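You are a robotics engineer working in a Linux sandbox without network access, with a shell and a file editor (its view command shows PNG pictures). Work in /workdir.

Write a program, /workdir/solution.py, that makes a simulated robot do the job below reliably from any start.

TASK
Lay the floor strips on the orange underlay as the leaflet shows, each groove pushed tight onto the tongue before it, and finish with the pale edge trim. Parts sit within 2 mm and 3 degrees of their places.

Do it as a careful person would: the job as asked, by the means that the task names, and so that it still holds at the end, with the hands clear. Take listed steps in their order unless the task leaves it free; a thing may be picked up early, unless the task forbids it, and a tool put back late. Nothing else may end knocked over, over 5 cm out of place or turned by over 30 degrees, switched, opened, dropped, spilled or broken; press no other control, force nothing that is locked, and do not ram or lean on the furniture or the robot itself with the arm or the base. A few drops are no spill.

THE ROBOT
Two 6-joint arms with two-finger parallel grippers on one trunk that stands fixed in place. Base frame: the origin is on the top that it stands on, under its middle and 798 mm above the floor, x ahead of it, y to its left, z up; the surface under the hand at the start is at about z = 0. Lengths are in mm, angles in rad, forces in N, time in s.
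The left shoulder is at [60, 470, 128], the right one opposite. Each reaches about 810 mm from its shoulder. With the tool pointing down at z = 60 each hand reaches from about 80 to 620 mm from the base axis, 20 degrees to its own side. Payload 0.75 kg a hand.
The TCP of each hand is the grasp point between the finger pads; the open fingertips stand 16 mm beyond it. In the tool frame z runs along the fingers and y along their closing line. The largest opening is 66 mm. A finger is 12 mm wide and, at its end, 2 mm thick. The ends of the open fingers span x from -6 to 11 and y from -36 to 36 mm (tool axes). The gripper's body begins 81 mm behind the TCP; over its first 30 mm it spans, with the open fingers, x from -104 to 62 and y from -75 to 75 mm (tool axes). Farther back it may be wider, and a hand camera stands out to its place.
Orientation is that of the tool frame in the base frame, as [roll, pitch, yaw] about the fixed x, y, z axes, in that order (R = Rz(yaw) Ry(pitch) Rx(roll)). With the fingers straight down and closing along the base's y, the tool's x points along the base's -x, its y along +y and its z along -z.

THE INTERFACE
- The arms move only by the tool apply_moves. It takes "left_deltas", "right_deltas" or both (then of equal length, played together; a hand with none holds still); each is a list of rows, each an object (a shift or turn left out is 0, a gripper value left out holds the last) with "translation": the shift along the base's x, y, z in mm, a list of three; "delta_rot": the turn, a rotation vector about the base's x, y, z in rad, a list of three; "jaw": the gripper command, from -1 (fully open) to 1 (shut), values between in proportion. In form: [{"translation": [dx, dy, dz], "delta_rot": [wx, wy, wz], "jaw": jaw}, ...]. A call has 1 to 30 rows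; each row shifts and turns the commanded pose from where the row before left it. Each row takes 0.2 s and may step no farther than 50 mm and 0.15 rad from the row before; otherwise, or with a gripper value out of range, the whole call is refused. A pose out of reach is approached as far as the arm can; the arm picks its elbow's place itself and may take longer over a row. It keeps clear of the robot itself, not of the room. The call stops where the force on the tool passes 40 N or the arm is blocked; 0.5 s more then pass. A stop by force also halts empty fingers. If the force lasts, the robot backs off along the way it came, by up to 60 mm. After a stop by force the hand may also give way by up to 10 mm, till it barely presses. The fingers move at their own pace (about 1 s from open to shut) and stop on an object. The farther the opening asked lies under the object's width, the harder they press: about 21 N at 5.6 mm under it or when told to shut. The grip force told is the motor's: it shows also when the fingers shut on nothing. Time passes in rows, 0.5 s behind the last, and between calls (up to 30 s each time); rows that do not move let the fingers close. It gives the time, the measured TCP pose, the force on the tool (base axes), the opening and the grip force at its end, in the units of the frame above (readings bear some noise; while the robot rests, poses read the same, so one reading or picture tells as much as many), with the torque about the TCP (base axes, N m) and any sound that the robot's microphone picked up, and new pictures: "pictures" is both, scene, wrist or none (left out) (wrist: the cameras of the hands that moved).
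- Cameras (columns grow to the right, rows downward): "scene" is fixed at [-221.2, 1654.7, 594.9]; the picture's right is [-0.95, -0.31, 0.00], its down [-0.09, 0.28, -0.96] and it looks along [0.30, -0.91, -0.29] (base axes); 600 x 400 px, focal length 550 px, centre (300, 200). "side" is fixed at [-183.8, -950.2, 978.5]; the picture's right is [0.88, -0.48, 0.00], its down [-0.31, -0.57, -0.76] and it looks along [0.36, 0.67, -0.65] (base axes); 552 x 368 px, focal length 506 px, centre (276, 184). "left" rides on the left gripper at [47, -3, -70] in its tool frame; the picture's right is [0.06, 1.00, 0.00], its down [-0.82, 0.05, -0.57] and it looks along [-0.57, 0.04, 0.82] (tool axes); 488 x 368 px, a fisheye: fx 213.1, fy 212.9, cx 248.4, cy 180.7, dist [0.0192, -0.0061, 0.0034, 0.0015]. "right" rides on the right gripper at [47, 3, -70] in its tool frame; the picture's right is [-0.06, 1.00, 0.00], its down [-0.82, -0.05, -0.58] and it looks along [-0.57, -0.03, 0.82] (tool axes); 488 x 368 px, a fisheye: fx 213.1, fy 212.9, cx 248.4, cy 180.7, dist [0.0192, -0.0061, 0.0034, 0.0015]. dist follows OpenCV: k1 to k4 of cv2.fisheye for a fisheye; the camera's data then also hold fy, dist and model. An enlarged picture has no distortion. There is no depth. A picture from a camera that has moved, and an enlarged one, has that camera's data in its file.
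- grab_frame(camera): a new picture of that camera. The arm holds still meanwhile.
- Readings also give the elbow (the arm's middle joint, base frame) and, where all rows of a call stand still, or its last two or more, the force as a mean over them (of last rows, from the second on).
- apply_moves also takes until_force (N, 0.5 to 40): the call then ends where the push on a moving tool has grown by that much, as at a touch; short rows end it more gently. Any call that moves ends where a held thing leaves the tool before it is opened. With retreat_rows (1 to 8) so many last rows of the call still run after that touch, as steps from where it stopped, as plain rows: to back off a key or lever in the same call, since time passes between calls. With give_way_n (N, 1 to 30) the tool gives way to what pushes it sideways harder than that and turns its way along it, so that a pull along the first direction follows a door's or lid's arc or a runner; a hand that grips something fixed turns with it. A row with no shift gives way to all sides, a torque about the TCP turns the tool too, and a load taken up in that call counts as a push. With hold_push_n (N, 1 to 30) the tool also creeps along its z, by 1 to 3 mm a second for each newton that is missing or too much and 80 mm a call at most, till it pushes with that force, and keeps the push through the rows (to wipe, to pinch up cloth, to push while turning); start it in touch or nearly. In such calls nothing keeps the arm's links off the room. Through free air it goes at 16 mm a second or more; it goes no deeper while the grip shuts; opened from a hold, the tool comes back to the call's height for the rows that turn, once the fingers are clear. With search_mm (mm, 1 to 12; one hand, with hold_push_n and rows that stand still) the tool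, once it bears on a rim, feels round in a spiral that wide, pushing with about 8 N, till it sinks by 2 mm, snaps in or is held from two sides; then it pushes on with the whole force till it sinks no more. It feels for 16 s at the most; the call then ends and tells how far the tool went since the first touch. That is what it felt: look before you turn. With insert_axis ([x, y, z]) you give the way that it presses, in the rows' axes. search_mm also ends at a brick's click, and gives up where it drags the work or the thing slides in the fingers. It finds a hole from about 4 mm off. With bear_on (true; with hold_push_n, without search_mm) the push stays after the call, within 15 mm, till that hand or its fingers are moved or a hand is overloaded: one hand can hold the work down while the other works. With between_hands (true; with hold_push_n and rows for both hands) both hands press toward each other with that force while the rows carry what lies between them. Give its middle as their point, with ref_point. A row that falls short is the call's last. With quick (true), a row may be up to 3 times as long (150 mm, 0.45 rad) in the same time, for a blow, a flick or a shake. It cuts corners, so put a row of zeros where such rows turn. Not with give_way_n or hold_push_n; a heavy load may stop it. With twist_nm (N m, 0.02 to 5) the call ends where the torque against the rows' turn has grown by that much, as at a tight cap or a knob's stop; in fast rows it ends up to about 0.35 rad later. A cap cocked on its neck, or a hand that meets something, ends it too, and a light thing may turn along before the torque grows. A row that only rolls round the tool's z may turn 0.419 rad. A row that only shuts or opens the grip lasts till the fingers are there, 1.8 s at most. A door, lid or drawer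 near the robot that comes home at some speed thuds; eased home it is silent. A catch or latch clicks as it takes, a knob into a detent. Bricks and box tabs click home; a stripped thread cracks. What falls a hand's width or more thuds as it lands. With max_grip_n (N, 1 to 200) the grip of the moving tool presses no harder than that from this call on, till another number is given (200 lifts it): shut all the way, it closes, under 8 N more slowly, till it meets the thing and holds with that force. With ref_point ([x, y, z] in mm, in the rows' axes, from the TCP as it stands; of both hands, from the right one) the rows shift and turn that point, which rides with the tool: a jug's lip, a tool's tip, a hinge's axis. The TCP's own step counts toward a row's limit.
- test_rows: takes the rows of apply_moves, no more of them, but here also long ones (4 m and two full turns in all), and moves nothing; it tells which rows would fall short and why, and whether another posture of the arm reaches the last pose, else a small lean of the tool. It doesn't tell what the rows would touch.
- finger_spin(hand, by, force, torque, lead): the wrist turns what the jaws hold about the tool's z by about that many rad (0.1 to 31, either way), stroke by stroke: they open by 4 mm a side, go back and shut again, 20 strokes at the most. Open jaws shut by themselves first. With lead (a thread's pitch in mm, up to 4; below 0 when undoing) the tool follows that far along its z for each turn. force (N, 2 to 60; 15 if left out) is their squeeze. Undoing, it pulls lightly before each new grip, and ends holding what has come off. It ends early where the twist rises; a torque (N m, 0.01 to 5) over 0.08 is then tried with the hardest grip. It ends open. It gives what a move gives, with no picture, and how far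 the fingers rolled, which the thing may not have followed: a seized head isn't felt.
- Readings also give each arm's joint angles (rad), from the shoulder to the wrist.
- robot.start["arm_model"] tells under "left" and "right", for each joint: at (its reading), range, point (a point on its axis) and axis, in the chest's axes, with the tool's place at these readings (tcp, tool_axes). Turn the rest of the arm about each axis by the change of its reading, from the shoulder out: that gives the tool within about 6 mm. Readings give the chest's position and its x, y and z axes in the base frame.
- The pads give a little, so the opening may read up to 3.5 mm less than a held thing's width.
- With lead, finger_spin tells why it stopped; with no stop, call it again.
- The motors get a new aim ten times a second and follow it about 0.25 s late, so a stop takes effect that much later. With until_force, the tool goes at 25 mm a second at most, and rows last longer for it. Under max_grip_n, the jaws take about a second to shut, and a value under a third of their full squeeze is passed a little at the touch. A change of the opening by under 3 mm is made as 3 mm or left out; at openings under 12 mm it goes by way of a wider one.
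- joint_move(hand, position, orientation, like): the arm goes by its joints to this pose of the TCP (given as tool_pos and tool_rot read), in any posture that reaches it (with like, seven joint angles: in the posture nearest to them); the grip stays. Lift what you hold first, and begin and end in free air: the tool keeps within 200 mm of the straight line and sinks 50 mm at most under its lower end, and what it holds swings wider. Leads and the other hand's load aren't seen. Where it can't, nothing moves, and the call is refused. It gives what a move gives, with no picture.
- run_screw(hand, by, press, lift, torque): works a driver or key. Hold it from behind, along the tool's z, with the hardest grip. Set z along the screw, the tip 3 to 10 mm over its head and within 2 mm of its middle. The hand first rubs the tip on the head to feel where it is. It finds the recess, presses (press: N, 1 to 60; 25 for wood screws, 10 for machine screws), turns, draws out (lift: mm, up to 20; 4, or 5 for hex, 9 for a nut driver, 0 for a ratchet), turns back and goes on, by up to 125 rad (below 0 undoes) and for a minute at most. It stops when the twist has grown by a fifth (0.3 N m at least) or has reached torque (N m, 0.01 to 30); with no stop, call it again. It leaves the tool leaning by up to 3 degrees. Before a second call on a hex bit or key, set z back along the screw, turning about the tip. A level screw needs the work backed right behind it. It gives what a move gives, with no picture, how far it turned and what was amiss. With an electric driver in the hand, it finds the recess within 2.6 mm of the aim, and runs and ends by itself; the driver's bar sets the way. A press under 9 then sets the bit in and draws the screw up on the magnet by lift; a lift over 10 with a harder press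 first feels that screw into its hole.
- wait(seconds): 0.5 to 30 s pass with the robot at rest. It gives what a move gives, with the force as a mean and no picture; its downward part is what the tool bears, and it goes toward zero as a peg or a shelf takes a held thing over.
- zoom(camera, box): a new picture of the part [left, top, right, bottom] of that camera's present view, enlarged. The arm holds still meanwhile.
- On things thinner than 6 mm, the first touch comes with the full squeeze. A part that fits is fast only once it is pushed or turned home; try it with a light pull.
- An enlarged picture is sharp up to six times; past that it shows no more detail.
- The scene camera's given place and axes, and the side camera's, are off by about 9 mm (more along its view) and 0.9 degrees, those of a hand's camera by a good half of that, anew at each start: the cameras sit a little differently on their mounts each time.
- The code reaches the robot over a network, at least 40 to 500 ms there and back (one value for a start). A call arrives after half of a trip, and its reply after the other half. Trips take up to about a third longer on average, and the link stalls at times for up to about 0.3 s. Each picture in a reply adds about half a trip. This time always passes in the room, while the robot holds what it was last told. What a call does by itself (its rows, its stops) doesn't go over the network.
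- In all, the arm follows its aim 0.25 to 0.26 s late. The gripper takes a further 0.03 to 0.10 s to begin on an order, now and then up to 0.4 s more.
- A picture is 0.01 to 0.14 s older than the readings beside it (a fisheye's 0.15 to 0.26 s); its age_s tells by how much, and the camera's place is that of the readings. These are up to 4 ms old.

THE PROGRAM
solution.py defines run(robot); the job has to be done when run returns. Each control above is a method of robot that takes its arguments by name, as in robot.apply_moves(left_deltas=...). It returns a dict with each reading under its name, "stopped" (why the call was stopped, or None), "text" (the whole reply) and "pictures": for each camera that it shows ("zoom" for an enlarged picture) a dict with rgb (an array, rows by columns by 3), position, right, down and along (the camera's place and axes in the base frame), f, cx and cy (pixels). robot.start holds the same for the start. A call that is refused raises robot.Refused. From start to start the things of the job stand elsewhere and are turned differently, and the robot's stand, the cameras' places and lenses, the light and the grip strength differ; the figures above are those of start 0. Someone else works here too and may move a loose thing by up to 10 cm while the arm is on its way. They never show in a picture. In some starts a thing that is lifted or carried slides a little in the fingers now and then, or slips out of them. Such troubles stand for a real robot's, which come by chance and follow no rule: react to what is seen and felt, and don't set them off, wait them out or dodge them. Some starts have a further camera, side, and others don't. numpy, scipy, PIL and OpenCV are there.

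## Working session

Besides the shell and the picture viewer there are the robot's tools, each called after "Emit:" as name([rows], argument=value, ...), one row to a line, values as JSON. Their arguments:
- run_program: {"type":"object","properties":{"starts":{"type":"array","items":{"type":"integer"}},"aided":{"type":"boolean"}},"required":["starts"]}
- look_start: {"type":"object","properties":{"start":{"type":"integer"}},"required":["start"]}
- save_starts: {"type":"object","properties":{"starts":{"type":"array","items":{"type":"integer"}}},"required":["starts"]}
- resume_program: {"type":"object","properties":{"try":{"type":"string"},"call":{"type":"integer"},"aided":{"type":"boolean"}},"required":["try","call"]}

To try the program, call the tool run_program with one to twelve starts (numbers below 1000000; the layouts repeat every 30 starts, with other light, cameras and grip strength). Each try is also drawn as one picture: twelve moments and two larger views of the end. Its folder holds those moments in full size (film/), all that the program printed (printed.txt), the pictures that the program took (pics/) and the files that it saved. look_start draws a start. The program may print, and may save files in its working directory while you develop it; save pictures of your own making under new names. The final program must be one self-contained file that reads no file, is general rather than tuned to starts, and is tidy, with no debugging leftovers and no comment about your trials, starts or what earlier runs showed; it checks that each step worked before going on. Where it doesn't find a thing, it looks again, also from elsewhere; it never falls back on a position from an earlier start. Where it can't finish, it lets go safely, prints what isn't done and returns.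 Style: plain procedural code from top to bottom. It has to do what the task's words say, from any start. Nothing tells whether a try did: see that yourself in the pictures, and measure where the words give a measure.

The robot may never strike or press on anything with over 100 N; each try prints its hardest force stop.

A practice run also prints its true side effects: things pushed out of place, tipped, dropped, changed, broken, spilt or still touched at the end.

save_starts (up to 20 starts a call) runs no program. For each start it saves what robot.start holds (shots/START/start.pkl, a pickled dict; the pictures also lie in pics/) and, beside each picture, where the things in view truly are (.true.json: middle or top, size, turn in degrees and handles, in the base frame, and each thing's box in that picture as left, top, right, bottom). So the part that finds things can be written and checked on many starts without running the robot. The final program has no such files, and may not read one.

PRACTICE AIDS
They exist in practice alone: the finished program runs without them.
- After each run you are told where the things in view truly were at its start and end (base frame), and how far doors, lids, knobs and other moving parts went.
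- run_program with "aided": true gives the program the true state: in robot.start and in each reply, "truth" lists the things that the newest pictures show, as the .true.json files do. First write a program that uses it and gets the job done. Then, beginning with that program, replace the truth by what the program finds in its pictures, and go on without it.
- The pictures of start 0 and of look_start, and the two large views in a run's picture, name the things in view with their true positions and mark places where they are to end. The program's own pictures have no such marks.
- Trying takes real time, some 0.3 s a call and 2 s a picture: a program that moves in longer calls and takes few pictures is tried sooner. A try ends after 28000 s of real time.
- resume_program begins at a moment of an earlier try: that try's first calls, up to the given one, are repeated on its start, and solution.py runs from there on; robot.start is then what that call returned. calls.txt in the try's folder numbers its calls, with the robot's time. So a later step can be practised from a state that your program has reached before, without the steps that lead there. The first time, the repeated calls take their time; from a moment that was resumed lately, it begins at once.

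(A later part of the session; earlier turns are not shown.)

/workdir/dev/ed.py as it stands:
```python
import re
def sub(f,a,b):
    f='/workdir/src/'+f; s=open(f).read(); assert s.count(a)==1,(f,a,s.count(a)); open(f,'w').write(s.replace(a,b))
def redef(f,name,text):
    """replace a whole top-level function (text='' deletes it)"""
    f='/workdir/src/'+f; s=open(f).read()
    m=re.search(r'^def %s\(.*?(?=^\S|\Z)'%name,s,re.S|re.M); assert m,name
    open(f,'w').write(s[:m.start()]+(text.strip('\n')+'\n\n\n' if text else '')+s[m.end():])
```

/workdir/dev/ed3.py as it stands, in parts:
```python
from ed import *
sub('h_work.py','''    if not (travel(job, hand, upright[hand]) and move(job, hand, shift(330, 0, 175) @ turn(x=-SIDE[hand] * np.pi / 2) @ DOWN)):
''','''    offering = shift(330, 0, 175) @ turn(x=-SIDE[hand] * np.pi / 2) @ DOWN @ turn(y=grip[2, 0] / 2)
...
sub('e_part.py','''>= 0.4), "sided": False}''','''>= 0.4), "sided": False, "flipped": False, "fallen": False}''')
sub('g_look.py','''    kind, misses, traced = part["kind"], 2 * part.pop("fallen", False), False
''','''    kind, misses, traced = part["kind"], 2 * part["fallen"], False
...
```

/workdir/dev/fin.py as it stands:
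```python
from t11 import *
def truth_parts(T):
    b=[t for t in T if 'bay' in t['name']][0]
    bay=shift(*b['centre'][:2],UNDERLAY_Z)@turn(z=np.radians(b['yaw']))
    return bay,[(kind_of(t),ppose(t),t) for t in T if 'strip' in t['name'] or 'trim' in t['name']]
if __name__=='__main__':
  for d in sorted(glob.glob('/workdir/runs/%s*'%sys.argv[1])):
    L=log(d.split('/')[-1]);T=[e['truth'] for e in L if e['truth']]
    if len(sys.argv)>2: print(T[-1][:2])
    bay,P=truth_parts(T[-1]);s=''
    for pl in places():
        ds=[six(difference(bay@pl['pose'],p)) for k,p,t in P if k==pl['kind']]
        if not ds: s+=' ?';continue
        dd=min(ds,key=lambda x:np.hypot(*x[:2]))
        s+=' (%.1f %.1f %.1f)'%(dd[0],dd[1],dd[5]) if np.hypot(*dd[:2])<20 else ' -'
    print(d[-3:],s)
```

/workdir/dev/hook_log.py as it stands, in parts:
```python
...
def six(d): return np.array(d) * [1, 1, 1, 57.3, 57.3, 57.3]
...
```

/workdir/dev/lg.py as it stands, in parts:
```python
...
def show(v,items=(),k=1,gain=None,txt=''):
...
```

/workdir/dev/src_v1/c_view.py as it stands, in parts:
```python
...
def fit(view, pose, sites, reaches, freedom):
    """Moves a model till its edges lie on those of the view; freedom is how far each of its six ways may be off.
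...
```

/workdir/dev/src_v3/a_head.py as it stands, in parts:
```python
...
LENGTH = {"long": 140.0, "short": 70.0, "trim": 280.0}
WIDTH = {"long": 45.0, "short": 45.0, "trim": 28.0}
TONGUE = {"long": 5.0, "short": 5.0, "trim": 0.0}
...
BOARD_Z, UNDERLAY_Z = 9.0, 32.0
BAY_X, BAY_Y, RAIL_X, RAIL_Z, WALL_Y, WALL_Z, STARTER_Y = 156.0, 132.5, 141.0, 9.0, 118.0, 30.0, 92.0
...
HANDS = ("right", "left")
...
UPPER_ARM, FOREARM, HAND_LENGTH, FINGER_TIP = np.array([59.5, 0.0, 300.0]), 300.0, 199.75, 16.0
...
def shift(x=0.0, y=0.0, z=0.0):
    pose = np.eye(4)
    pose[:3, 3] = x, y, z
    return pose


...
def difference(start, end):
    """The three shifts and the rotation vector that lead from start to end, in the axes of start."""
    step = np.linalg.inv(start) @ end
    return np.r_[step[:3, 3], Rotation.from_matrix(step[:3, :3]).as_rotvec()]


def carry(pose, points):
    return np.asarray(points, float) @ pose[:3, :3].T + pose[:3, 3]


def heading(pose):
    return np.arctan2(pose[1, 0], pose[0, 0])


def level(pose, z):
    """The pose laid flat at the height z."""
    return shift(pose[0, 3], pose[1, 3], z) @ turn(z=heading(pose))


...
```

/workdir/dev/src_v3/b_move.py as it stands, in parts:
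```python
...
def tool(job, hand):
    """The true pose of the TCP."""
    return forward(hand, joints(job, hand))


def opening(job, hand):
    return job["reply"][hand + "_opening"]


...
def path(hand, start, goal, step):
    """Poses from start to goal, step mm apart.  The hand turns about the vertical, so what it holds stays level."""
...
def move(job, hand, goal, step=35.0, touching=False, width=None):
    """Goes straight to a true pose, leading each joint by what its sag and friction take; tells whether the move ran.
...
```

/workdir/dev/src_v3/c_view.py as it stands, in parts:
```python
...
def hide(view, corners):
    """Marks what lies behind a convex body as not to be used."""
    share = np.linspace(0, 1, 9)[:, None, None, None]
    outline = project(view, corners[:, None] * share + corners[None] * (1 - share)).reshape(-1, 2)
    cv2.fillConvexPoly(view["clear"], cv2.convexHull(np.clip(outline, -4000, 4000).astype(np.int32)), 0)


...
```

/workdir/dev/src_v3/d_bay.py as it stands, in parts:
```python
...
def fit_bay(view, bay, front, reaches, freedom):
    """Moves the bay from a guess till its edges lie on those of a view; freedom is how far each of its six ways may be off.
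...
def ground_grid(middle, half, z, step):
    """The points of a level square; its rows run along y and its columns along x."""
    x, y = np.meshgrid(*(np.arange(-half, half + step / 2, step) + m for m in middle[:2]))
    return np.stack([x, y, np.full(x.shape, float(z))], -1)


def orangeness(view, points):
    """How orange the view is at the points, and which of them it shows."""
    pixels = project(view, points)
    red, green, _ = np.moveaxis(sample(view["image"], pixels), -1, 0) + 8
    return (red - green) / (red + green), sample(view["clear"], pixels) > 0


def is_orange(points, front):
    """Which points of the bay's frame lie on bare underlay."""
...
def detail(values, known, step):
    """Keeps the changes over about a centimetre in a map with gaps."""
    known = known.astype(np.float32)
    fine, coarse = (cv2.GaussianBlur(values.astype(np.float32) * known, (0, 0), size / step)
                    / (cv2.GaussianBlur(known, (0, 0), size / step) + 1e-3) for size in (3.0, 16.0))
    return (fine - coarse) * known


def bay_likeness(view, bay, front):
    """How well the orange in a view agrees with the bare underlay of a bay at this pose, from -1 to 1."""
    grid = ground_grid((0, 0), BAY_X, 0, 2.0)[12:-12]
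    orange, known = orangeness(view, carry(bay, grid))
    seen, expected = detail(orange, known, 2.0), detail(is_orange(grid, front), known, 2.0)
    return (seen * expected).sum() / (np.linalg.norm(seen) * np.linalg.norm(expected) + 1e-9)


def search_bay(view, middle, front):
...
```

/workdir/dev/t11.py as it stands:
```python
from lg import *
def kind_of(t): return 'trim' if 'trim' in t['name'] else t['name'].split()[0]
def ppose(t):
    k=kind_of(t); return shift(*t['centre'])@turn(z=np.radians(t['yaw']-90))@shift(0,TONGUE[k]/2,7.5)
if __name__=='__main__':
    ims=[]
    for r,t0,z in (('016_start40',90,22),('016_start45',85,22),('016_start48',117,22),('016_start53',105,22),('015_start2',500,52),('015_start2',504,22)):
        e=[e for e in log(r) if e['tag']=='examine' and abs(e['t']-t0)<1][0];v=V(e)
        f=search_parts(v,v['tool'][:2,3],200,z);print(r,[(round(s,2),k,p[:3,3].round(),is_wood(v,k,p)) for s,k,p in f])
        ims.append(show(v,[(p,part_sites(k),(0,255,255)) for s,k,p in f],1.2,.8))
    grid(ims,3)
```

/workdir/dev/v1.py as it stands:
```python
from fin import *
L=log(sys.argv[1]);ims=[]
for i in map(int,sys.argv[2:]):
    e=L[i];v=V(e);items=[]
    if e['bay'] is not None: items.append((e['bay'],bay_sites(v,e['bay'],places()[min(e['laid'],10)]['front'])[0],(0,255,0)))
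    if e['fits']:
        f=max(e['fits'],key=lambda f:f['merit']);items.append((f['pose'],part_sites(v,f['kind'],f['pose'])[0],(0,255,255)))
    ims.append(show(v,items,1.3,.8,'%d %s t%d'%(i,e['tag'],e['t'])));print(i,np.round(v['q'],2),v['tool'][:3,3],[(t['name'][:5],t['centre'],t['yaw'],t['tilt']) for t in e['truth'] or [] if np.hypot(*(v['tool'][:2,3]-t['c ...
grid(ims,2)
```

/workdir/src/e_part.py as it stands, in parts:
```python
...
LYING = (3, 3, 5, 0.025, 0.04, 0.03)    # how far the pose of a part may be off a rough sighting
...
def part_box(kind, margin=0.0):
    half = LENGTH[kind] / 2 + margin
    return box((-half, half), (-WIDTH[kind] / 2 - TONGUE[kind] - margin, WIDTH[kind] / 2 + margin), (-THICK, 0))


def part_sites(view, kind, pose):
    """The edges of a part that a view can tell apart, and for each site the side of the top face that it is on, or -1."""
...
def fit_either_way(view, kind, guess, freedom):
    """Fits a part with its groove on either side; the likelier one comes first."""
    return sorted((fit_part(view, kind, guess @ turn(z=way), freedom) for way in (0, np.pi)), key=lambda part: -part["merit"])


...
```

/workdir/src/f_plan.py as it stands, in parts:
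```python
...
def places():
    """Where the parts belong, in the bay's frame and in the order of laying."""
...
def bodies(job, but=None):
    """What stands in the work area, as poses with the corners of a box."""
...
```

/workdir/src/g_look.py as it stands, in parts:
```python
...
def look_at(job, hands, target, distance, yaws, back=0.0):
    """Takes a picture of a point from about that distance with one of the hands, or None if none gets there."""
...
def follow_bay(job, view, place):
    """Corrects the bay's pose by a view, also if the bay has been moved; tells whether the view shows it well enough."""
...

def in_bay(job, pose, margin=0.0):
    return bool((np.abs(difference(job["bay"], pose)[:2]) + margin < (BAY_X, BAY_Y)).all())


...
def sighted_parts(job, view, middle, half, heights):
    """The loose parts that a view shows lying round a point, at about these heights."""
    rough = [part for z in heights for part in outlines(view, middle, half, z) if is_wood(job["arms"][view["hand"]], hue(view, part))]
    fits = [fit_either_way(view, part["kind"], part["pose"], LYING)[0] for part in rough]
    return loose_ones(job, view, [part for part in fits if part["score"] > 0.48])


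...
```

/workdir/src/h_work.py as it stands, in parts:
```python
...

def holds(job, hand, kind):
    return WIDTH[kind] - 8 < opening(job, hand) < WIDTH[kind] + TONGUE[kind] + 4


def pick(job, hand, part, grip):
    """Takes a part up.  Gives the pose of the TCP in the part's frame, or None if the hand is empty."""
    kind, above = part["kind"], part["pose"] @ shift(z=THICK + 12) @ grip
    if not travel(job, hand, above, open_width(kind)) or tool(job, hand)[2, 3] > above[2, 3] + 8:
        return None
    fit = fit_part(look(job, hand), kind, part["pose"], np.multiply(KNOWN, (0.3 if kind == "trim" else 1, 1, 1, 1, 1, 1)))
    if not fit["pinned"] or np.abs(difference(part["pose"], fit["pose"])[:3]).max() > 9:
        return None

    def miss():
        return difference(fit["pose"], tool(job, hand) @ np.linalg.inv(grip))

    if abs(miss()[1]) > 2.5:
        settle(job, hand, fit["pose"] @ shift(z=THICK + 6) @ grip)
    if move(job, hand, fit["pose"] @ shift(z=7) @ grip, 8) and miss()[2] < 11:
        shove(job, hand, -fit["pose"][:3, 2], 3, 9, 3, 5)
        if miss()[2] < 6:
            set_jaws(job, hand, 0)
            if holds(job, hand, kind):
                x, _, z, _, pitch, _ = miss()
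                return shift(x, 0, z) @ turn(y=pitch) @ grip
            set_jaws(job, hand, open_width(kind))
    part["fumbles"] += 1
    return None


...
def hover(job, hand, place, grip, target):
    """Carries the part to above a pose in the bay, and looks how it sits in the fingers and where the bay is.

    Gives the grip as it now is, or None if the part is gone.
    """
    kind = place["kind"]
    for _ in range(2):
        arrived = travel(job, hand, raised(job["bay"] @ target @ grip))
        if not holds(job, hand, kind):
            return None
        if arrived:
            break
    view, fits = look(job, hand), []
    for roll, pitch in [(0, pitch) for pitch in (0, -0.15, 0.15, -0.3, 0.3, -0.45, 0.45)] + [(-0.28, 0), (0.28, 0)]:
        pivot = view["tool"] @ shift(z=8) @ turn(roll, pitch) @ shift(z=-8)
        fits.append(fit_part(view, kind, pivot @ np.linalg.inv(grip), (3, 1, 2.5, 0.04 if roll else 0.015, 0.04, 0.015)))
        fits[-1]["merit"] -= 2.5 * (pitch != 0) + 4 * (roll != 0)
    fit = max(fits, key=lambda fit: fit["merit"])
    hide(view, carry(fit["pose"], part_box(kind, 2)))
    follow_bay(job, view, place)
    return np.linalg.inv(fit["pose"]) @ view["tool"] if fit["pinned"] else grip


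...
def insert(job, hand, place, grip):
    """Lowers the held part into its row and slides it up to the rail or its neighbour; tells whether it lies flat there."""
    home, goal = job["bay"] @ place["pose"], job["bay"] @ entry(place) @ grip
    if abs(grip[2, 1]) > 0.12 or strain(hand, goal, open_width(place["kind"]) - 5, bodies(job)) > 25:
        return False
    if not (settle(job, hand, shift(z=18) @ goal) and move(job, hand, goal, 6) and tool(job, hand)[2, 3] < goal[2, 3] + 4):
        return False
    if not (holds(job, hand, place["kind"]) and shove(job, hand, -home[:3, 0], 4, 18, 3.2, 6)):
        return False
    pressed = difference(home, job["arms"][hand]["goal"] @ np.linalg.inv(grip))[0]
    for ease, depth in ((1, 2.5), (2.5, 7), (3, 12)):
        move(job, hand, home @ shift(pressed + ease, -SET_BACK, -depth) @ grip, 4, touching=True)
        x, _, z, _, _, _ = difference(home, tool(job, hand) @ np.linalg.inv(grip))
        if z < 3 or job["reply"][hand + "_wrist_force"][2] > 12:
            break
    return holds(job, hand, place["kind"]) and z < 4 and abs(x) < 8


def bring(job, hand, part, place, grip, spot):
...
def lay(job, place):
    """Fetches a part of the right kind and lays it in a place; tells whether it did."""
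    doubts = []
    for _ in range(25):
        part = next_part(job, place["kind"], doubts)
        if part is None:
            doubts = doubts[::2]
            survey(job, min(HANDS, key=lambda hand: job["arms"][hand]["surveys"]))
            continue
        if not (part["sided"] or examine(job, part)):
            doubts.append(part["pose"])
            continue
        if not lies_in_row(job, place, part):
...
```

```bash
cd /workdir/dev; python3 -W ignore v1.py 023_start203 83 84 100 103 | cut -c1-100; cat > b3.py <<'EOF'
from fin import *
import multiprocessing as mp
def one(d):
    L=log(d);out=[]
    for i,e in enumerate(L):
        if e['tag'] not in('hover','widest_gap') or e['laid']>10 or 'tighten' in e['stack'] or not e['truth']: continue
        v=V(e);pl=places()[e['laid']];front=pl['front']-(WIDTH[pl['kind']] if e['tag']=='widest_gap' else 0)
        job=dict(bay=e['bay'],laid=places()[:e['laid']],loose=e['loose'])
        for pose,c in bodies(job)[5:]: hide(v,carry(pose,c))
        if e['tag']=='hover':
            f=max(e['fits'],key=lambda f:f['merit']);hide(v,carry(f['pose'],part_box(f['kind'],2)))
        pose,share,n=fit_bay(v,e['bay'],front,(5,3,2),(4,4,1,.006,.006,.02))
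        out.append((d,i,e['tag'],e['laid'],share,n,six(difference(e['bay'],pose))[[0,1,5]],bay_likeness(v,pose,front)))
    return out
if __name__=='__main__':
    cv2.setNumThreads(0)
    R=sum(mp.Pool(2).map(one,[d.split('/')[-1] for d in sorted(glob.glob('/workdir/runs/023*'))]),[])
    for tag in('hover','widest_gap'):
        for laid in range(11):
            r=[x for x in R if x[2]==tag and x[3]==laid]
            print(tag,laid,len(r),'share',np.percentile([x[4] for x in r],[0,25,50]),'n',np.percentile([x[5] for x in r],[0,50]),'lik',np.percentile([x[7] for x in r],[0,50]),'maxd',np.abs([x[6] for x in r]).max(0))
EOF
python3 -W ignore b3.py
```

```text
83 [ 1.17  0.8   0.79 -0.21  1.42 -2.13] [332.46  52.32  95.27] [('long ', [359.0, 63.0, 86.0], -81.
84 [ 1.19  0.77  0.83 -0.21  1.41 -2.08] [317.99  51.47  96.46] [('long ', [344.0, 61.0, 87.0], -83.
100 [-0.89  0.64  1.06 -0.13  1.57  2.06] [357.8   56.47  95.7 ] [('long ', [348.0, 60.0, 82.0], -82
103 [-0.99  0.51  1.28  0.15  1.32  1.89] [361.85  58.62  96.81] [('long ', [354.0, 64.0, 88.0], -82
hover 0 12 share [0.9  0.95 0.96] n [29. 49.] lik [0.5  0.92] maxd [0.97 2.29 0.36]
hover 1 12 share [0.73 0.95 0.97] n [22. 43.] lik [0.75 0.92] maxd [1.17 2.75 0.32]
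hover 2 17 share [0.76 0.89 0.94] n [34. 82.] lik [0.85 0.91] maxd [3.15 2.73 0.33]
hover 3 16 share [0.77 0.86 0.93] n [23.  32.5] lik [0.9  0.95] maxd [1.81 1.8  0.35]
hover 4 18 share [0.17 0.78 0.87] n [ 5.  32.5] lik [0.89 0.96] maxd [1.68 2.5  0.52]
hover 5 13 share [0.63 0.73 0.8 ] n [19. 24.] lik [0.91 0.95] maxd [2.52 2.98 0.76]
hover 6 12 share [0.3  0.68 0.75] n [ 9.  22.5] lik [0.3  0.95] maxd [2.99 2.58 0.5 ]
hover 7 17 share [0.3  0.88 0.91] n [ 9. 60.] lik [0.78 0.9 ] maxd [4.04 1.89 0.63]
hover 8 33 share [0.   0.07 0.1 ] n [0. 3.] lik [-0.44  0.  ] maxd [4.52 3.28 0.44]
hover 9 18 share [0.2  0.34 0.43] n [ 6. 13.] lik [0.35 0.91] maxd [3.29 2.87 0.59]
hover 10 13 share [0. 0. 0.] n [0. 0.] lik [0. 0.] maxd [0.03 2.87 0.23]
widest_gap 0 12 share [0.88 0.92 0.93] n [70. 81.] lik [0.74 0.78] maxd [1.35 1.23 0.46]
widest_gap 1 12 share [0.88 0.94 0.95] n [45. 69.] lik [0.84 0.91] maxd [1.03 1.28 0.38]
widest_gap 2 13 share [0.75 0.97 0.97] n [55. 75.] lik [0.67 0.72] maxd [1.13 1.33 0.3 ]
widest_gap 3 13 share [0.83 0.91 0.94] n [47. 53.] lik [0.5  0.77] maxd [2.23 0.89 0.32]
widest_gap 4 12 share [0.91 0.94 0.95] n [45. 58.] lik [0.85 0.91] maxd [1.7  2.71 0.72]
widest_gap 5 12 share [0.81 0.84 0.88] n [39. 62.] lik [0.71 0.76] maxd [1.11 1.27 0.6 ]
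widest_gap 6 12 share [0.85 0.91 0.93] n [35. 45.] lik [0.85 0.89] maxd [1.78 0.98 0.42]
widest_gap 7 12 share [0.9  0.93 0.95] n [32. 69.] lik [0.5  0.57] maxd [1.3  1.04 0.62]
widest_gap 8 12 share [0.77 0.9  0.91] n [23. 44.] lik [0.59 0.64] maxd [2.79 1.87 0.37]
widest_gap 9 12 share [0.77 0.86 0.91] n [23.  31.5] lik [0.74 0.81] maxd [1.94 1.66 0.25]
widest_gap 10 24 share [0.8  0.96 0.99] n [24.  38.5] lik [0.93 0.97] maxd [3.65 1.63 0.59]
```

View /workdir/v1.png

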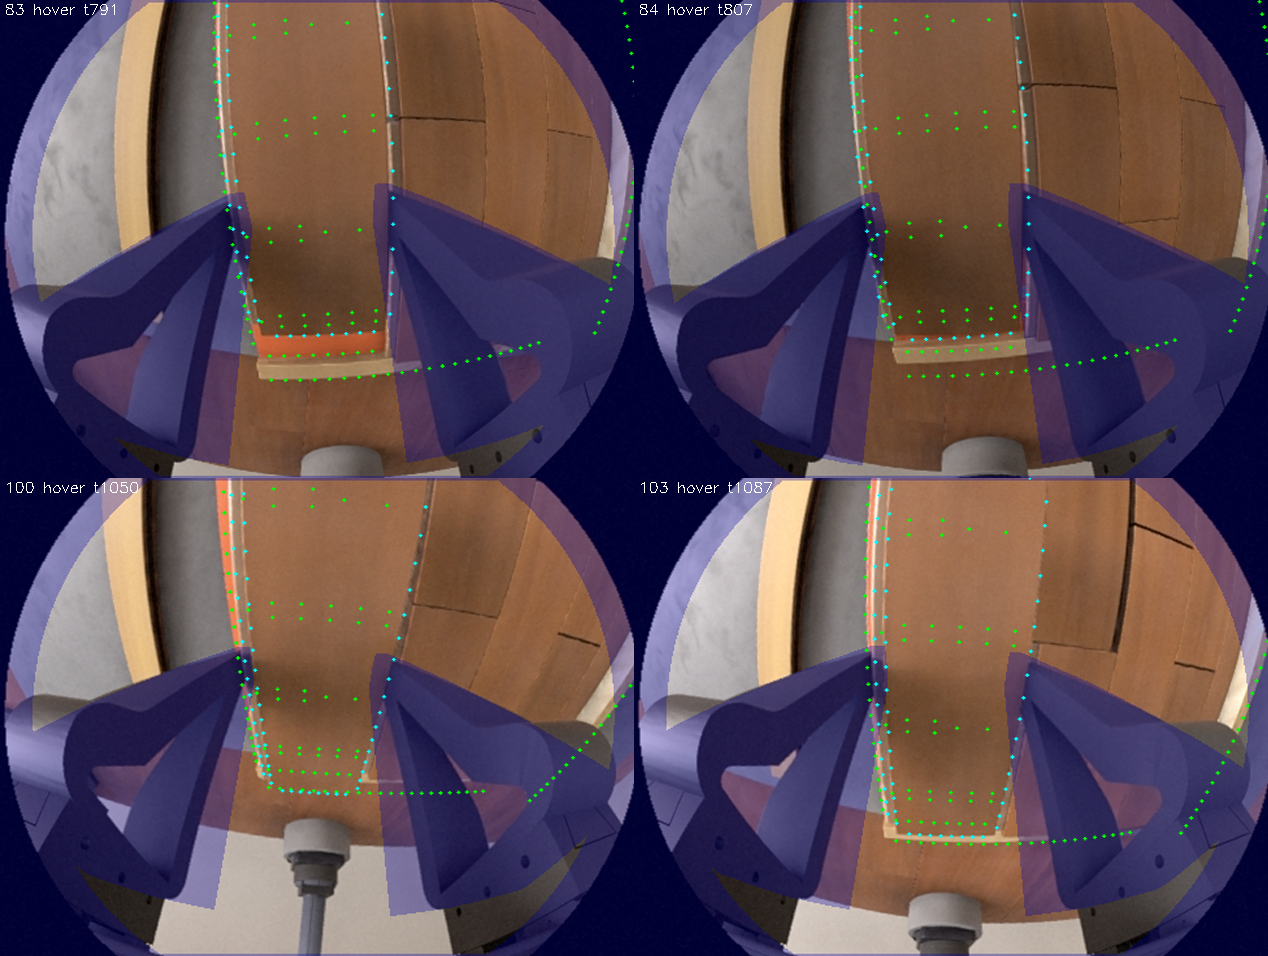

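```bash
cd /workdir && cat > /tmp/e4.py <<'EOF'
import sys; sys.path.insert(0,'/workdir/dev')
from ed import *
redef('d_bay.py','bay_likeness','''
def bay_likeness(view, bay, front):
    """How well the orange in a view agrees with the bare underlay of a bay at this pose, from -1 to 1; near 0 if little of it shows."""
    grid = ground_grid((0, 0), BAY_X, 0, 2.0)[12:-12]
    (orange, known), bare = orangeness(view, carry(bay, grid)), is_orange(grid, front)
    seen, expected = detail(orange, known, 2.0), detail(bare, known, 2.0)
    return (seen * expected).sum() / (np.linalg.norm(seen) * np.linalg.norm(expected) + 1e-9) * min((bare & known).sum() / 2500, 1)
''')
redef('h_work.py','holds','''
def holds(job, hand, kind):
    return WIDTH[kind] - 8 < opening(job, hand) < WIDTH[kind] + TONGUE[kind] + 4 and job["reply"][hand + "_finger_force"] > 4
''')
sub('h_work.py','''        if miss()[2] < 6:
''','''        if job["reply"][hand + "_wrist_force"][2] > 17:
            move(job, hand, shift(z=2) @ job["arms"][hand]["goal"], 6, touching=True)
        if miss()[2] < 6:
''')
sub('h_work.py','''        x, _, z, _, _, _ = difference(home, tool(job, hand) @ np.linalg.inv(grip))
        if z < 3 or job["reply"][hand + "_wrist_force"][2] > 12:
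            break
    return holds(job, hand, place["kind"]) and z < 4 and abs(x) < 8
''','''        x, _, z, _, _, _ = difference(home, tool(job, hand) @ np.linalg.inv(grip))
        z = min(z, carry(tool(job, hand), (0, 0, FINGER_TIP))[2] - UNDERLAY_Z - 1)
        if z < 3 or job["reply"][hand + "_wrist_force"][2] > 12:
            break
    return holds(job, hand, place["kind"]) and z < (4 if place["last"] else 6.5) and abs(x) < 8
''')
EOF
python3 /tmp/e4.py; cd dev; python3 -W ignore b3.py | sed 's/share.*lik/lik/'; cd ../runs; awk '{t=substr($1,2)+0} t>=826 && t<=852' 023_start198/out.txt | grep -v "\. fit" | cut -c1-150;  awk '{t=substr($1,2)+0} t>=1226 && t<=1256' 023_start203/out.txt | grep -v "\. fit" | cut -c1-150
```

```text
hover 0 12 lik [0.5  0.91] maxd [0.97 2.29 0.36]
hover 1 12 lik [0.75 0.9 ] maxd [1.17 2.75 0.32]
hover 2 17 lik [0.85 0.91] maxd [3.15 2.73 0.33]
hover 3 16 lik [0.53 0.8 ] maxd [1.81 1.8  0.35]
hover 4 18 lik [0.53 0.89] maxd [1.68 2.5  0.52]
hover 5 13 lik [0.31 0.38] maxd [2.52 2.98 0.76]
hover 6 12 lik [0.18 0.37] maxd [2.99 2.58 0.5 ]
hover 7 17 lik [0.3  0.86] maxd [4.04 1.89 0.63]
hover 8 33 lik [-0.03  0.  ] maxd [4.52 3.28 0.44]
hover 9 18 lik [0.13 0.23] maxd [3.29 2.87 0.59]
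hover 10 13 lik [0. 0.] maxd [0.03 2.87 0.23]
widest_gap 0 12 lik [0.74 0.78] maxd [1.35 1.23 0.46]
widest_gap 1 12 lik [0.84 0.91] maxd [1.03 1.28 0.38]
widest_gap 2 13 lik [0.67 0.72] maxd [1.13 1.33 0.3 ]
widest_gap 3 13 lik [0.5  0.77] maxd [2.23 0.89 0.32]
widest_gap 4 12 lik [0.85 0.91] maxd [1.7  2.71 0.72]
widest_gap 5 12 lik [0.71 0.76] maxd [1.11 1.27 0.6 ]
widest_gap 6 12 lik [0.75 0.85] maxd [1.78 0.98 0.42]
widest_gap 7 12 lik [0.32 0.4 ] maxd [1.3  1.04 0.62]
widest_gap 8 12 lik [0.34 0.41] maxd [2.79 1.87 0.37]
widest_gap 9 12 lik [0.27 0.32] maxd [1.94 1.66 0.25]
widest_gap 10 24 lik [0.16 0.25] maxd [3.65 1.63 0.59]
t828       . bay [-3.3  1.7  0.3] True
t828   hover right {short [105.0 -65.5 15.0 y0]} [-3.2 -2.5 -0.2 y-0] [111.0 -83.5 23.8 y0] -> [-3.2 -2.5 -0.2 y-0] #525 v90 cpu0
t830       . r f [ 269.1 -183.2   73.2] err [ 0.6 -0.4 -0. ] [ 0.1 -0.1  0. ] F [-0.9  0.1  2.2] op 48.8
t831       . r f [ 269.1 -183.2   55.2] err [ 0.7 -0.3  2.8] [ 0.1 -0.1 -0. ] F [ 0.1 -0.1 13. ] op 48.8
t832       . r T [ 269.1 -179.2   55.2] err [0.7 0.6 2.3] [ 0.   0.2 -0. ] F [ 6.6 -2.6  5.5] op 48.8
t833       . r T [ 269.1 -177.2   55.2] err [0.6 1.1 2.1] [ 0.1  0.2 -0.1] F [ 7.8 -2.4  5. ] op 48.8
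t834       . r T [ 269.1 -175.2   55.2] err [2.  0.9 1.3] [0.  0.5 0.2] F [ 9.5 -1.9  5.1] op 48.8
t835       . r T [ 269.1 -173.2   55.2] err [3.5 1.1 0.2] [-0.1  0.7  0.4] F [10.1 -3.4  4. ] op 48.8
t836       . r T [ 269.1 -171.2   55.2] err [ 5.1  0.8 -0.4] [-0.4  1.2  0.5] F [14.  -4.5  1.9] op 48.8
t838       . r T [ 269.1 -172.2   44.3] err [4.8 1.  8.7] [0.5 0.2 0.3] F [ 7.4 -2.7 12.3] op 48.8
t838   insert right {short [105.0 -65.5 15.0 y0]} [-3.2 -2.5 -0.2 y-0] -> False #533 v90 cpu0
t840       . bay [ 0.1  0.2 -0.1] True
t840   hover right {short [105.0 -65.5 15.0 y0]} [-3.2 -2.5 -0.2 y-0] [111.0 -83.5 23.8 y0] -> [-3.2 -2.5 -0.2 y-0] #536 v91 cpu0
t842       . r f [ 269.2 -183.2   73.2] err [-0.7  0.  -1.2] [-0.   0.1 -0.3] F [-1.2  0.5  2. ] op 48.8
t844       . r f [ 269.2 -183.2   55.2] err [-0.1 -0.   1.4] [0.1 0.  0.1] F [-3.5  0.6 14.5] op 48.8
t845       . r T [ 269.2 -179.2   55.2] err [1.1 0.6 1.8] [0.3 0.  0. ] F [ 6.5 -2.9  3.3] op 48.8
t846       . r T [ 269.1 -177.2   55.2] err [1.3 1.  1.6] [0.3 0.  0. ] F [ 6.5 -2.3  3.9] op 48.8
t847       . r T [ 269.1 -175.2   55.2] err [1.5 1.  1.6] [0.3 0.  0. ] F [ 6.3 -3.4  4.2] op 48.8
t848       . r T [ 269.1 -173.2   55.2] err [3.1 1.  1. ] [0.1 0.3 0.2] F [ 9.  -2.4  4.3] op 48.8
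t849       . r T [ 269.1 -171.2   55.2] err [4.9 1.  0.8] [-0.2  0.7  0.3] F [13.1 -3.8  4. ] op 48.8
t850       . r T [ 269.1 -172.1   44.3] err [4.1 1.3 8.5] [ 0.4 -0.   0.1] F [ 5.7 -3.2 13.7] op 48.8
t850   insert right {short [105.0 -65.5 15.0 y0]} [-3.2 -2.5 -0.2 y-0] -> False #544 v91 cpu0
t1228       . bay [0. 0. 0.] False
t1228   hover left {trim [0.0 -102.0 15.0 y0]} [-0.5 0.0 -2.2 y180] [6.0 -120.0 22.5 y0] -> [1.7 -0.6 1.2 y-179] #851 v120 cpu1
t1231       . l f [359.9  91.7  73.8] err [-0.6  0.8  1.2] [-0.2 -0.1  0. ] F [-0.   0.4  1.8] op 27.4
t1232       . l f [359.9  91.7  55.8] err [-1.   0.1  1. ] [0.2 0.2 0.1] F [-1.7  0.5  7.4] op 27.4
t1233       . l T [363.9  92.3  55.8] err [-0.4 -0.1  1.1] [0.3 0.  0.2] F [ 2.5 -4.1  0.7] op 27.4
t1234       . l T [365.8  92.6  55.8] err [ 0.1 -0.8  0.9] [0.2 0.  0.1] F [ 4.5 -6.2 -1.5] op 27.4
t1235       . l T [367.8  92.9  55.8] err [0.2 0.3 0.9] [0.1 0.1 0.1] F [ 4.6 -5.6  0.2] op 27.4
t1236       . l T [369.8  93.2  55.8] err [1.2 0.7 0.7] [-0.1  0.1  0. ] F [ 5.8 -7.4  0. ] op 27.4
t1237       . l T [371.8  93.5  55.8] err [3.3 1.5 1. ] [ 0.  -0.2 -0.1] F [ 7.3 -8.7 -0.1] op 27.4
t1239       . l T [370.7  93.4  45.7] err [2.8 2.1 6.9] [-0.4 -0.1 -0.3] F [-0.2  3.   5.5] op 27.7
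t1240       . l T [369.2  93.1  41.2] err [ 1.3  2.3 11.4] [-0.5  0.1 -0.3] F [ 2.9 -3.1 21.6] op 27.7
t1240   insert left {trim [0.0 -102.0 15.0 y0]} [1.7 -0.6 1.2 y-179] -> False #860 v120 cpu0
t1243       . bay [0. 0. 0.] False
t1243   hover left {trim [0.0 -102.0 15.0 y0]} [1.7 -0.6 1.2 y-179] [6.0 -120.0 22.5 y0] -> [1.9 -0.3 3.7 y-180] #863 v121 cpu0
t1245       . l f [359.8  91.3  76.3] err [-0.2 -0.5 -1.2] [ 0.  -0.2 -0.1] F [-1.3  0.2  1.8] op 27.4
t1247       . l f [359.8  91.3  58.3] err [-0.  -0.5 -0.9] [ 0.  -0.2 -0.2] F [-0.8  0.7  2.4] op 27.4
t1248       . l T [363.7  92.   58.3] err [ 1.6 -0.2 -1.3] [ 0.2 -0.2 -0.1] F [ 4.6 -6.7  0. ] op 27.4
t1248       . l T [365.7  92.3  58.3] err [ 0.5  1.1 -1. ] [-0.1  0.1 -0.1] F [ 5.6 -5.1 -1.1] op 27.4
t1249       . l T [367.7  92.6  58.3] err [ 0.   0.7 -1.3] [-0.1  0.1 -0.2] F [ 3.7 -6.2 -1.1] op 27.4
t1250       . l T [369.7  92.9  58.3] err [ 1.1  0.4 -0.8] [-0.1  0.1 -0.1] F [ 4.6 -6.2 -1.5] op 27.4
t1251       . l T [371.6  93.2  58.3] err [ 3.   1.  -0.6] [ 0.2 -0.1 -0.2] F [ 6.7 -7.8 -2.1] op 27.4
t1252       . l T [373.6  93.5  58.3] err [ 5.1  1.8 -0.8] [ 0.1 -0.3 -0.3] F [ 9.1 -8.4  0. ] op 27.4
t1254       . l T [372.5  93.3  48.2] err [4.3 1.5 4.5] [-0.2 -0.7  0.1] F [-0.5  5.   3.6] op 27.7
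t1254   insert left {trim [0.0 -102.0 15.0 y0]} [1.9 -0.3 3.7 y-180] -> True #872 v121 cpu0
t1256  bring left {trim [374.8 170.5 36.1 y180] s1.00} {trim [0.0 -102.0 15.0 y0]} [-0.5 0.0 -2.2 y180] None -> True #874 v121 cpu1
```

```bash
cd /workdir && cat > /tmp/e5.py <<'EOF'
import sys; sys.path.insert(0,'/workdir/dev')
from ed import *
sub('d_bay.py','.sum() / 2500, 1)','.sum() / 1400, 1)')
sub('g_look.py','''def in_bay(job, pose, margin=0.0):''','''def check_bay(job, place):
    """Looks at the bare underlay from above, in case the bay has been pushed."""
    yaw = heading(job["bay"])
    view = look_at(job, HANDS, carry(job["bay"], (0, (place["front"] - BAY_Y) / 2, 0)), 150, [yaw, yaw + np.pi])
    if view:
        follow_bay(job, view, place)


def in_bay(job, pose, margin=0.0):''')
sub('h_work.py','''    for _ in range(25):
        part = next_part''','''    for attempt in range(25):
        if attempt:
            check_bay(job, place)
        part = next_part''')
EOF
python3 /tmp/e5.py; cd dev; python3 -W ignore v1.py 023_start198 89 90 | cut -c1-200; awk '{t=substr($1,2)+0} t>=815 && t<=829' ../runs/023_start198/out.txt | grep "\. fit" | cut -c1-150; cat > h1.py <<'EOF'
from fin import *
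for d in sorted(glob.glob('/workdir/runs/02[13]*')):
    L=log(d.split('/')[-1]);s=[]
    for i,e in enumerate(L):
        if e['tag']=='hover' and e['fits']:
            f=max(e['fits'],key=lambda f:f['merit'])
            if not f['pinned']: s.append('%d%s'%(i,f['kind'][0]))
    print(d[-7:],sum(e['tag']=='hover' for e in L),*s)
EOF
python3 -W ignore h1.py
```

```text
89 [0.97 0.65 1.06 0.09 1.32 2.54] [353.54  -1.92  91.19] [('short', [374.0, 26.0, 40.0], 0.0, 0), ('long ', [329.0, -8.0, 40.0], 0.0, 0), ('short', [354.0, -1.0, 55.0], 179.0, 0)]
90 [ 1.01  0.2   1.79 -0.12  1.39 -0.52] [ 266.2  -186.03   96.22] [('short', [264.0, -192.0, 83.0], 0.0, 8)]
t828       . fit [-0.9  0.2 -5.5  0.6 -0.4  0.5] s0.53 m10.9 False
t828       . fit [-1.3  0.1 -5.6  0.7 -8.8  0.7] s0.53 m7.2 False
t828       . fit [ 0.1  0.8  0.4  1.9 -1.4  0.1] s0.51 m9.6 False
t828       . fit [ 2.3  0.2 -9.7  0.6 -0.1  0.3] s0.23 m3.4 False
t828       . fit [2.  0.5 1.2 0.9 5.4 0.7] s0.59 m7.2 True
t828       . fit [ 4.3  0.  -7.9  0.4 -0.2  0.3] s0.21 m2.8 False
t828       . fit [-1.  -0.2 -0.8 -0.2  1.1  0.4] s0.13 m2.1 False
t828       . fit [-1.2  0.3 -0.4  1.  -0.   1.4] s0.33 m5.3 False
t828       . fit [-1.  -0.1 -3.3 -0.2 -1.8 -1.2] s0.38 m5.6 True
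tart151 4 33s
tart152 3
tart154 4 33s
tart157 1
tart159 5 27l 35s
tart161 3 33s
tart192 15 67s 91l 92l 93l 126s
tart193 15
tart194 11 21l 35s 81s 94s
tart195 17 33s 34s 35s 36s 50s 52s 70s 82s 84s
tart196 12 50s 68s 80s
tart197 11 33s 78l
tart198 16 33s 45s 47s 69s 88s 90s 91s 92s 100s
tart199 14 47s 66s 80s
tart200 12 47s 49s
tart201 12 33s 45s 47s 65s
tart202 11 33s 45s 66s
tart203 35 35s 57s 77s 110s
```

View /workdir/v1.png

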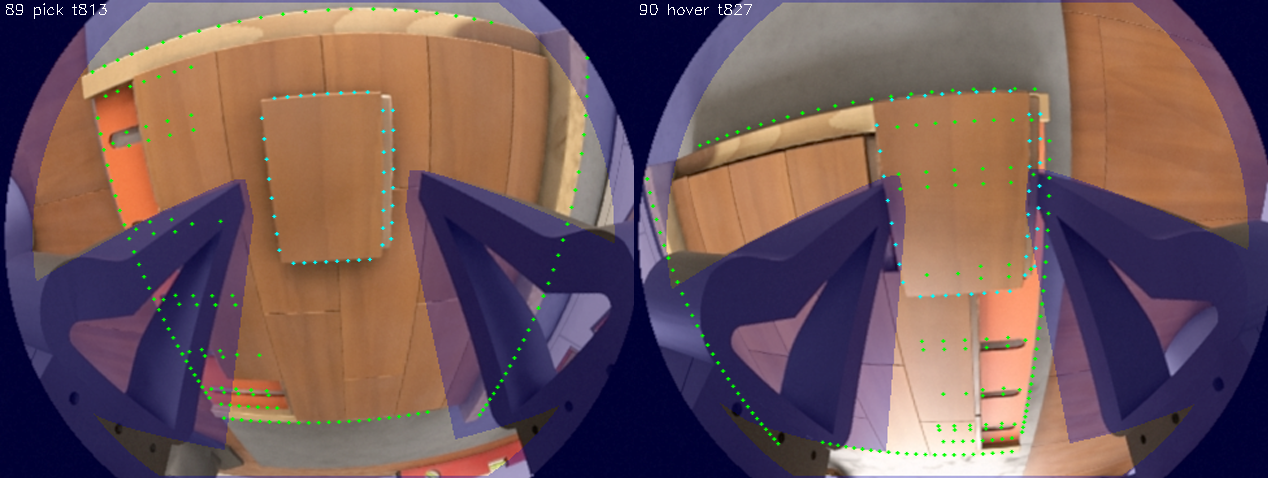

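```bash
cd /workdir/dev; cat > h1.py <<'EOF'
from fin import *
R=[]
for d in sorted(glob.glob('/workdir/runs/02[13]*')):
    L=log(d.split('/')[-1])
    for i,e in enumerate(L):
        if e['tag']=='hover' and e['fits'] and e['truth']:
            F=e['fits'];pen=[0]+[2.5]*6+[4]*2
            f=max(zip(F,pen),key=lambda x:x[0]['merit']-x[1])[0];g=F[0]['guess']
            T=[t for t in e['truth'] if f['kind'] in t['name'] and t['centre'][2]>70]
            if not T: continue
            t=T[0];c=np.array(t['centre'],float)
            er=lambda p:(carry(p,(0,-TONGUE[f['kind']]/2,-7.5))-c)@p[:3,:3]
            tl=lambda p:np.degrees(np.arccos(min(p[2,2],1)))
            R.append((f['kind'],f['pinned'],f['score'],*er(f['pose'])[[0,2]],*er(g)[[0,2]],tl(f['pose'])-t['tilt'],tl(g)-t['tilt'],d[-3:],i))
for k in LENGTH:
    for p in(True,False):
        r=np.array([x[2:9] for x in R if x[0]==k and x[1]==p])
        if len(r): print(k,p,len(r),'score min %.2f'%r[:,0].min(),'fit x z, prior x z, tilt fit prior: rms',np.sqrt((r[:,1:]**2).mean(0)),'max',np.abs(r[:,1:]).max(0))
for x in R:
    if not x[1] and (x[2]<.45 or abs(x[3]-x[5])>2 or abs(x[4]-x[6])>2): print(x[0],*x[-2:],np.array(x[2:9]))
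EOF
python3 -W ignore h1.py
```

```text
long True 105 score min 0.25 fit x z, prior x z, tilt fit prior: rms [4.86 1.34 4.97 2.1  1.79 2.26] max [10.72  4.69 11.32  8.66  5.74  6.62]
long False 3 score min 0.21 fit x z, prior x z, tilt fit prior: rms [4.67 0.77 4.8  1.34 0.39 0.46] max [7.54 0.94 7.77 1.85 0.61 0.74]
short True 28 score min 0.63 fit x z, prior x z, tilt fit prior: rms [3.53 2.12 3.88 2.57 1.07 1.22] max [7.16 5.72 8.52 6.76 2.62 2.89]
short False 48 score min 0.50 fit x z, prior x z, tilt fit prior: rms [3.75 1.71 4.01 2.45 1.07 1.32] max [8.43 6.27 8.86 6.89 2.79 3.8 ]
trim True 13 score min 0.49 fit x z, prior x z, tilt fit prior: rms [5.29 2.88 4.88 4.56 1.16 0.99] max [11.28  4.67 11.16  8.32  2.92  2.95]
short 159 33 [ 0.57  0.97  0.57 -0.28  3.3  -1.45 -1.58]
short 192 67 [ 0.55 -6.4   1.85 -4.91 -0.29 -0.89  0.23]
long 194 21 [ 0.27 -7.54  0.71 -7.77  1.07  0.61  0.28]
long 197 78 [ 0.21 -2.56  0.63 -2.94  0.92 -0.29 -0.74]
short 198 69 [ 0.56 -2.63  2.74 -0.52  0.94 -2.5  -2.86]
short 198 90 [ 0.53 -2.15  0.98 -1.39  6.52 -1.5  -1.91]
short 198 91 [ 0.54 -1.7   2.41 -1.94  6.89 -0.5   0.26]
short 198 92 [ 0.54 -2.6   2.42 -3.46  6.65  0.12  0.26]
short 200 47 [ 0.56  1.1   1.67  3.74  2.22 -0.5  -1.86]
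short 203 57 [ 0.54 -6.18  0.74 -8.2   1.35  1.03  1.23]
```

```bash
cd /workdir; python3 - <<'EOF'
import sys; sys.path.insert(0,'/workdir/dev')
from ed import *
sub('h_work.py','''@ view["tool"] if fit["pinned"] else grip''','''@ view["tool"] if fit["pinned"] or fit["score"] > 0.48 else grip''')
EOF
cd runs; f(){ awk -v a=$2 -v b=$3 '{t=substr($1,2)+0} t>=a && t<=b' 023_start$1/out.txt | grep -E "examine|loose|pick|groove|trace|survey|tumbled|lay " | cut -c1-200 | sed 's/ cpu.*//'; echo; }; f 192 100 470; f 197 60 130;  f 197 900 1060; f 202 60 130; f 202 780 900
```

```text
t105 survey right -> None #60 v17
t105    loose s0.81(507,337,23) l0.80(298,-270,36) l0.78(469,-266,24) l0.74(493,-381,33) s0.72(293,308,21) s0.72(438,472,18) s0.68(305,432,25) l0.62(468,-183,26) l0.55(281,-415,30) t0.52(321,219,22)
t114  examine {long [298.3 -270.5 36.4 y-177] s0.80} -> True #63 v19
t132  pick right {long [300.2 -268.8 26.7 y-178] s1.00} [36.7 -2.5 2.2 y-0] -> [35.9 -2.5 3.2 y-0] #72 v20
t176 lay {long [-70.0 69.5 15.0 y0]} -> True #103 v23
t185  examine {long [469.3 -266.8 24.9 y180] s0.78} -> True #107 v25
t190  pick right {long [470.6 -267.3 26.8 y179] s1.00} [2.4 -2.5 2.4 y180] -> None #110 v26
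t199  examine {long [493.9 -381.3 33.3 y-0] s0.74} -> True #114 v28
t211  pick right {long [495.0 -382.7 27.6 y-0] s1.00} [-0.0 -2.5 2.0 y180] -> [1.8 -2.5 3.2 y180] #122 v29
t258 lay {long [70.0 69.5 15.0 y0]} -> True #151 v32
t265  examine {short [507.6 337.3 23.3 y-80] s0.81} -> True #155 v34
t279  pick left {short [506.9 338.5 25.9 y-79] s1.00} [-0.0 -2.5 2.0 y180] -> [-0.1 -2.5 0.2 y180] #165 v35
t319 lay {short [-105.0 24.5 15.0 y0]} -> True #194 v38
t358    tumbled 0.22(489,-401,37 t76) 0.14(604,-176,82 t85) 0.13(416,-138,57 t66) 0.07(507,-323,45 t34)
t358   trace_tumbled {long [470.6 -267.3 26.8 y179] s1.00} False -> False #208 v44
t376  examine {long [470.6 -267.3 26.8 y179] s1.00} -> False #212 v46
t417    tumbled 0.49(613,-111,29 t34) 0.22(302,-188,57 t7) 0.20(423,-45,62 t16) 0.18(509,-314,39 t13)
t417   trace_tumbled {long [472.0 -155.8 55.8 y-180] s1.00} False -> False #227 v53
t436  examine {long [428.2 -47.4 56.0 y-90] s0.67} -> False #231 v55
t451  examine {long [316.2 -191.2 49.5 y-1] s0.85} -> True #237 v59
t465  pick right {long [299.1 -188.4 24.8 y179] s1.00} [2.4 -2.5 2.4 y180] -> [2.1 -2.5 2.7 y180] #246 v60

t86  touch_underlay left -> ((left [-1.1  0.7  1.2 -0.1  1.3 -1.1])) #47 v11
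t99 survey left -> None #54 v14
t99    loose s0.79(430,351,24) s0.77(288,318,22) s0.75(511,260,22) s0.72(394,482,19) t0.57(357,179,24) t0.52(347,148,24)
t113 survey right -> None #61 v17
t113    loose s0.79(430,351,24) s0.77(288,318,22) l0.75(285,-323,34) s0.75(511,260,22) l0.73(455,-322,20) s0.72(394,482,19) l0.72(448,-453,26) l0.64(453,-240,25) t0.57(357,179,24) t0.52(347,148,24)
t122  examine {long [285.2 -323.5 34.2 y-179] s0.75} -> True #64 v19

t910 lay {short [105.0 -65.5 15.0 y0]} -> True #514 v86
t942    tumbled 0.59(357,179,25 t13) 0.48(345,148,20 t0) 0.31(368,211,23 t19)
t942   trace_tumbled {trim [370.6 139.7 61.5 y-180] s0.52} False -> True #527 v92
t968   groove_side {trim [350.5 150.3 35.5 y1] s1.00} -> False #536 v97
t998   groove_side {trim [351.5 150.6 34.8 y1] s1.00} -> False #549 v104
t1001  examine {trim [370.6 139.7 61.5 y-180] s0.52} -> False #551 v105
t1017   groove_side {trim [356.7 179.8 34.3 y-180] s1.00} -> True #559 v110
t1017  examine {trim [357.5 179.3 24.5 y-180] s0.57} -> True #559 v110
t1031  pick left {trim [356.7 179.8 34.3 y-180] s1.00} [-0.0 0.0 2.0 y180] -> [-0.0 0.0 1.4 y180] #568 v111

t73  touch_underlay left -> ((left [-1.1  0.7  1.1 -0.1  1.3 -1.1])) #45 v11
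t84 survey left -> None #52 v14
t84    loose s0.81(437,339,23) s0.76(480,238,30) s0.72(293,254,22) t0.55(361,172,25)
t97 survey right -> None #59 v17
t97    loose s0.81(437,339,23) l0.78(451,-329,31) l0.77(282,-327,33) s0.76(480,238,30) l0.76(485,-461,25) s0.72(293,254,22) l0.70(307,-425,20) l0.58(282,-244,19) t0.55(361,172,25) l0.53(453,-246,21)
t104  examine {long [451.3 -329.0 31.2 y178] s0.78} -> True #62 v19
t117  pick right {long [453.3 -328.3 24.6 y178] s1.00} [4.7 -2.5 2.5 y180] -> [4.7 -2.5 3.6 y180] #71 v20

t806 lay {short [105.0 -65.5 15.0 y0]} -> True #518 v89
t818   groove_side {trim [336.4 171.9 44.8 y-1] s1.00} -> False #527 v94
t827   groove_side {trim [334.6 173.4 43.1 y-1] s1.00} -> False #535 v99
t840   groove_side {trim [333.0 170.8 40.4 y179] s1.00} -> True #543 v104
t840  examine {trim [352.2 177.9 50.5 y-0] s0.72} -> True #543 v104
t844  pick left {trim [333.0 170.8 40.4 y179] s1.00} [-0.0 0.0 2.0 y180] -> None #546 v105
t871   groove_side {trim [362.9 171.6 31.7 y179] s1.00} -> True #559 v112
t871  examine {trim [354.7 200.5 50.1 y-180] s0.57} -> True #559 v112
t883  pick left {trim [362.9 171.6 31.7 y179] s1.00} [-0.0 0.0 2.0 y180] -> [0.2 0.0 -2.8 y180] #569 v113
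```

```bash
cd /workdir/dev; cat > t1.py <<'EOF'
from fin import *
ims=[]
for a in sys.argv[1:]:
    r,i=a.split(':');e=log(r)[int(i)];v=V(e)
    t=[t for t in e['truth'] if 'trim' in t['name']][0];p=ppose(t)
    f=fit_either_way(v,'trim',p,LYING)[0];print(a,e['tag'],v['tool'][:3,3],'true',p[:3,3],'fit',f['pose'][:3,3],six(difference(level(f['pose'],0),f['pose']))[3:5],'%.2f %.1f'%(f['score'],f['merit']),f['pinned'])
    S=sighted_parts(dict(bay=e['bay'],laid=places()[:e['laid']],loose=[],arms={v['hand']:dict(wood=np.array([.43,.43]))}),v,p[:2,3],220,[24])
    print('   sighted',*['%s %s %.2f'%(s['kind'],s['pose'][:3,3].round(),s['score']) for s in S])
    ims.append(show(v,[(f['pose'],part_sites(v,'trim',f['pose'])[0],(0,255,255))],1.3,.9,a))
grid(ims,2)
EOF
python3 -W ignore - <<'EOF'
import sys; sys.path.insert(0,'/workdir/dev')
from fin import *
for r,a in(('023_start197',86),('023_start202',89)):
    print(r,[(i,e['tag']) for i,e in enumerate(log(r)) if a<i<a+26 and e['tag'] in('examine','pick')])
EOF
```

```text
023_start197 [(87, 'examine'), (88, 'examine'), (93, 'examine'), (98, 'examine'), (99, 'examine'), (100, 'examine'), (105, 'examine'), (106, 'examine'), (111, 'pick')]
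023_start202 [(90, 'examine'), (95, 'examine'), (100, 'examine'), (105, 'pick'), (106, 'examine'), (107, 'examine'), (108, 'examine'), (113, 'pick')]
```

```bash
cd /workdir/dev; python3 -W ignore t1.py 023_start197:87 023_start197:106 023_start202:90 023_start202:100
```

```text
023_start197:87 examine [445.9  140.63 181.37] true [365.  175.   24.5] fit [364.75 177.95  37.85] [-0.05 -1.53] 0.32 35.8 True
   sighted trim [356. 178.  38.] 0.78
023_start197:106 examine [432.82 180.74 144.8 ] true [365.  175.   24.5] fit [364.92 179.74  35.73] [-0.35  1.19] 0.35 37.0 True
   sighted trim [357. 179.  33.] 0.75
023_start202:90 examine [278.17 179.47 170.37] true [365.  175.   24.5] fit [362.93 172.16  37.06] [ 0.32 -0.85] 0.30 36.0 True
   sighted
023_start202:100 examine [258.74 157.74 164.57] true [365.  175.   24.5] fit [361.67 171.83  31.8 ] [0.84 0.68] 0.78 39.4 True
   sighted trim [362. 171.  35.] 0.72
```

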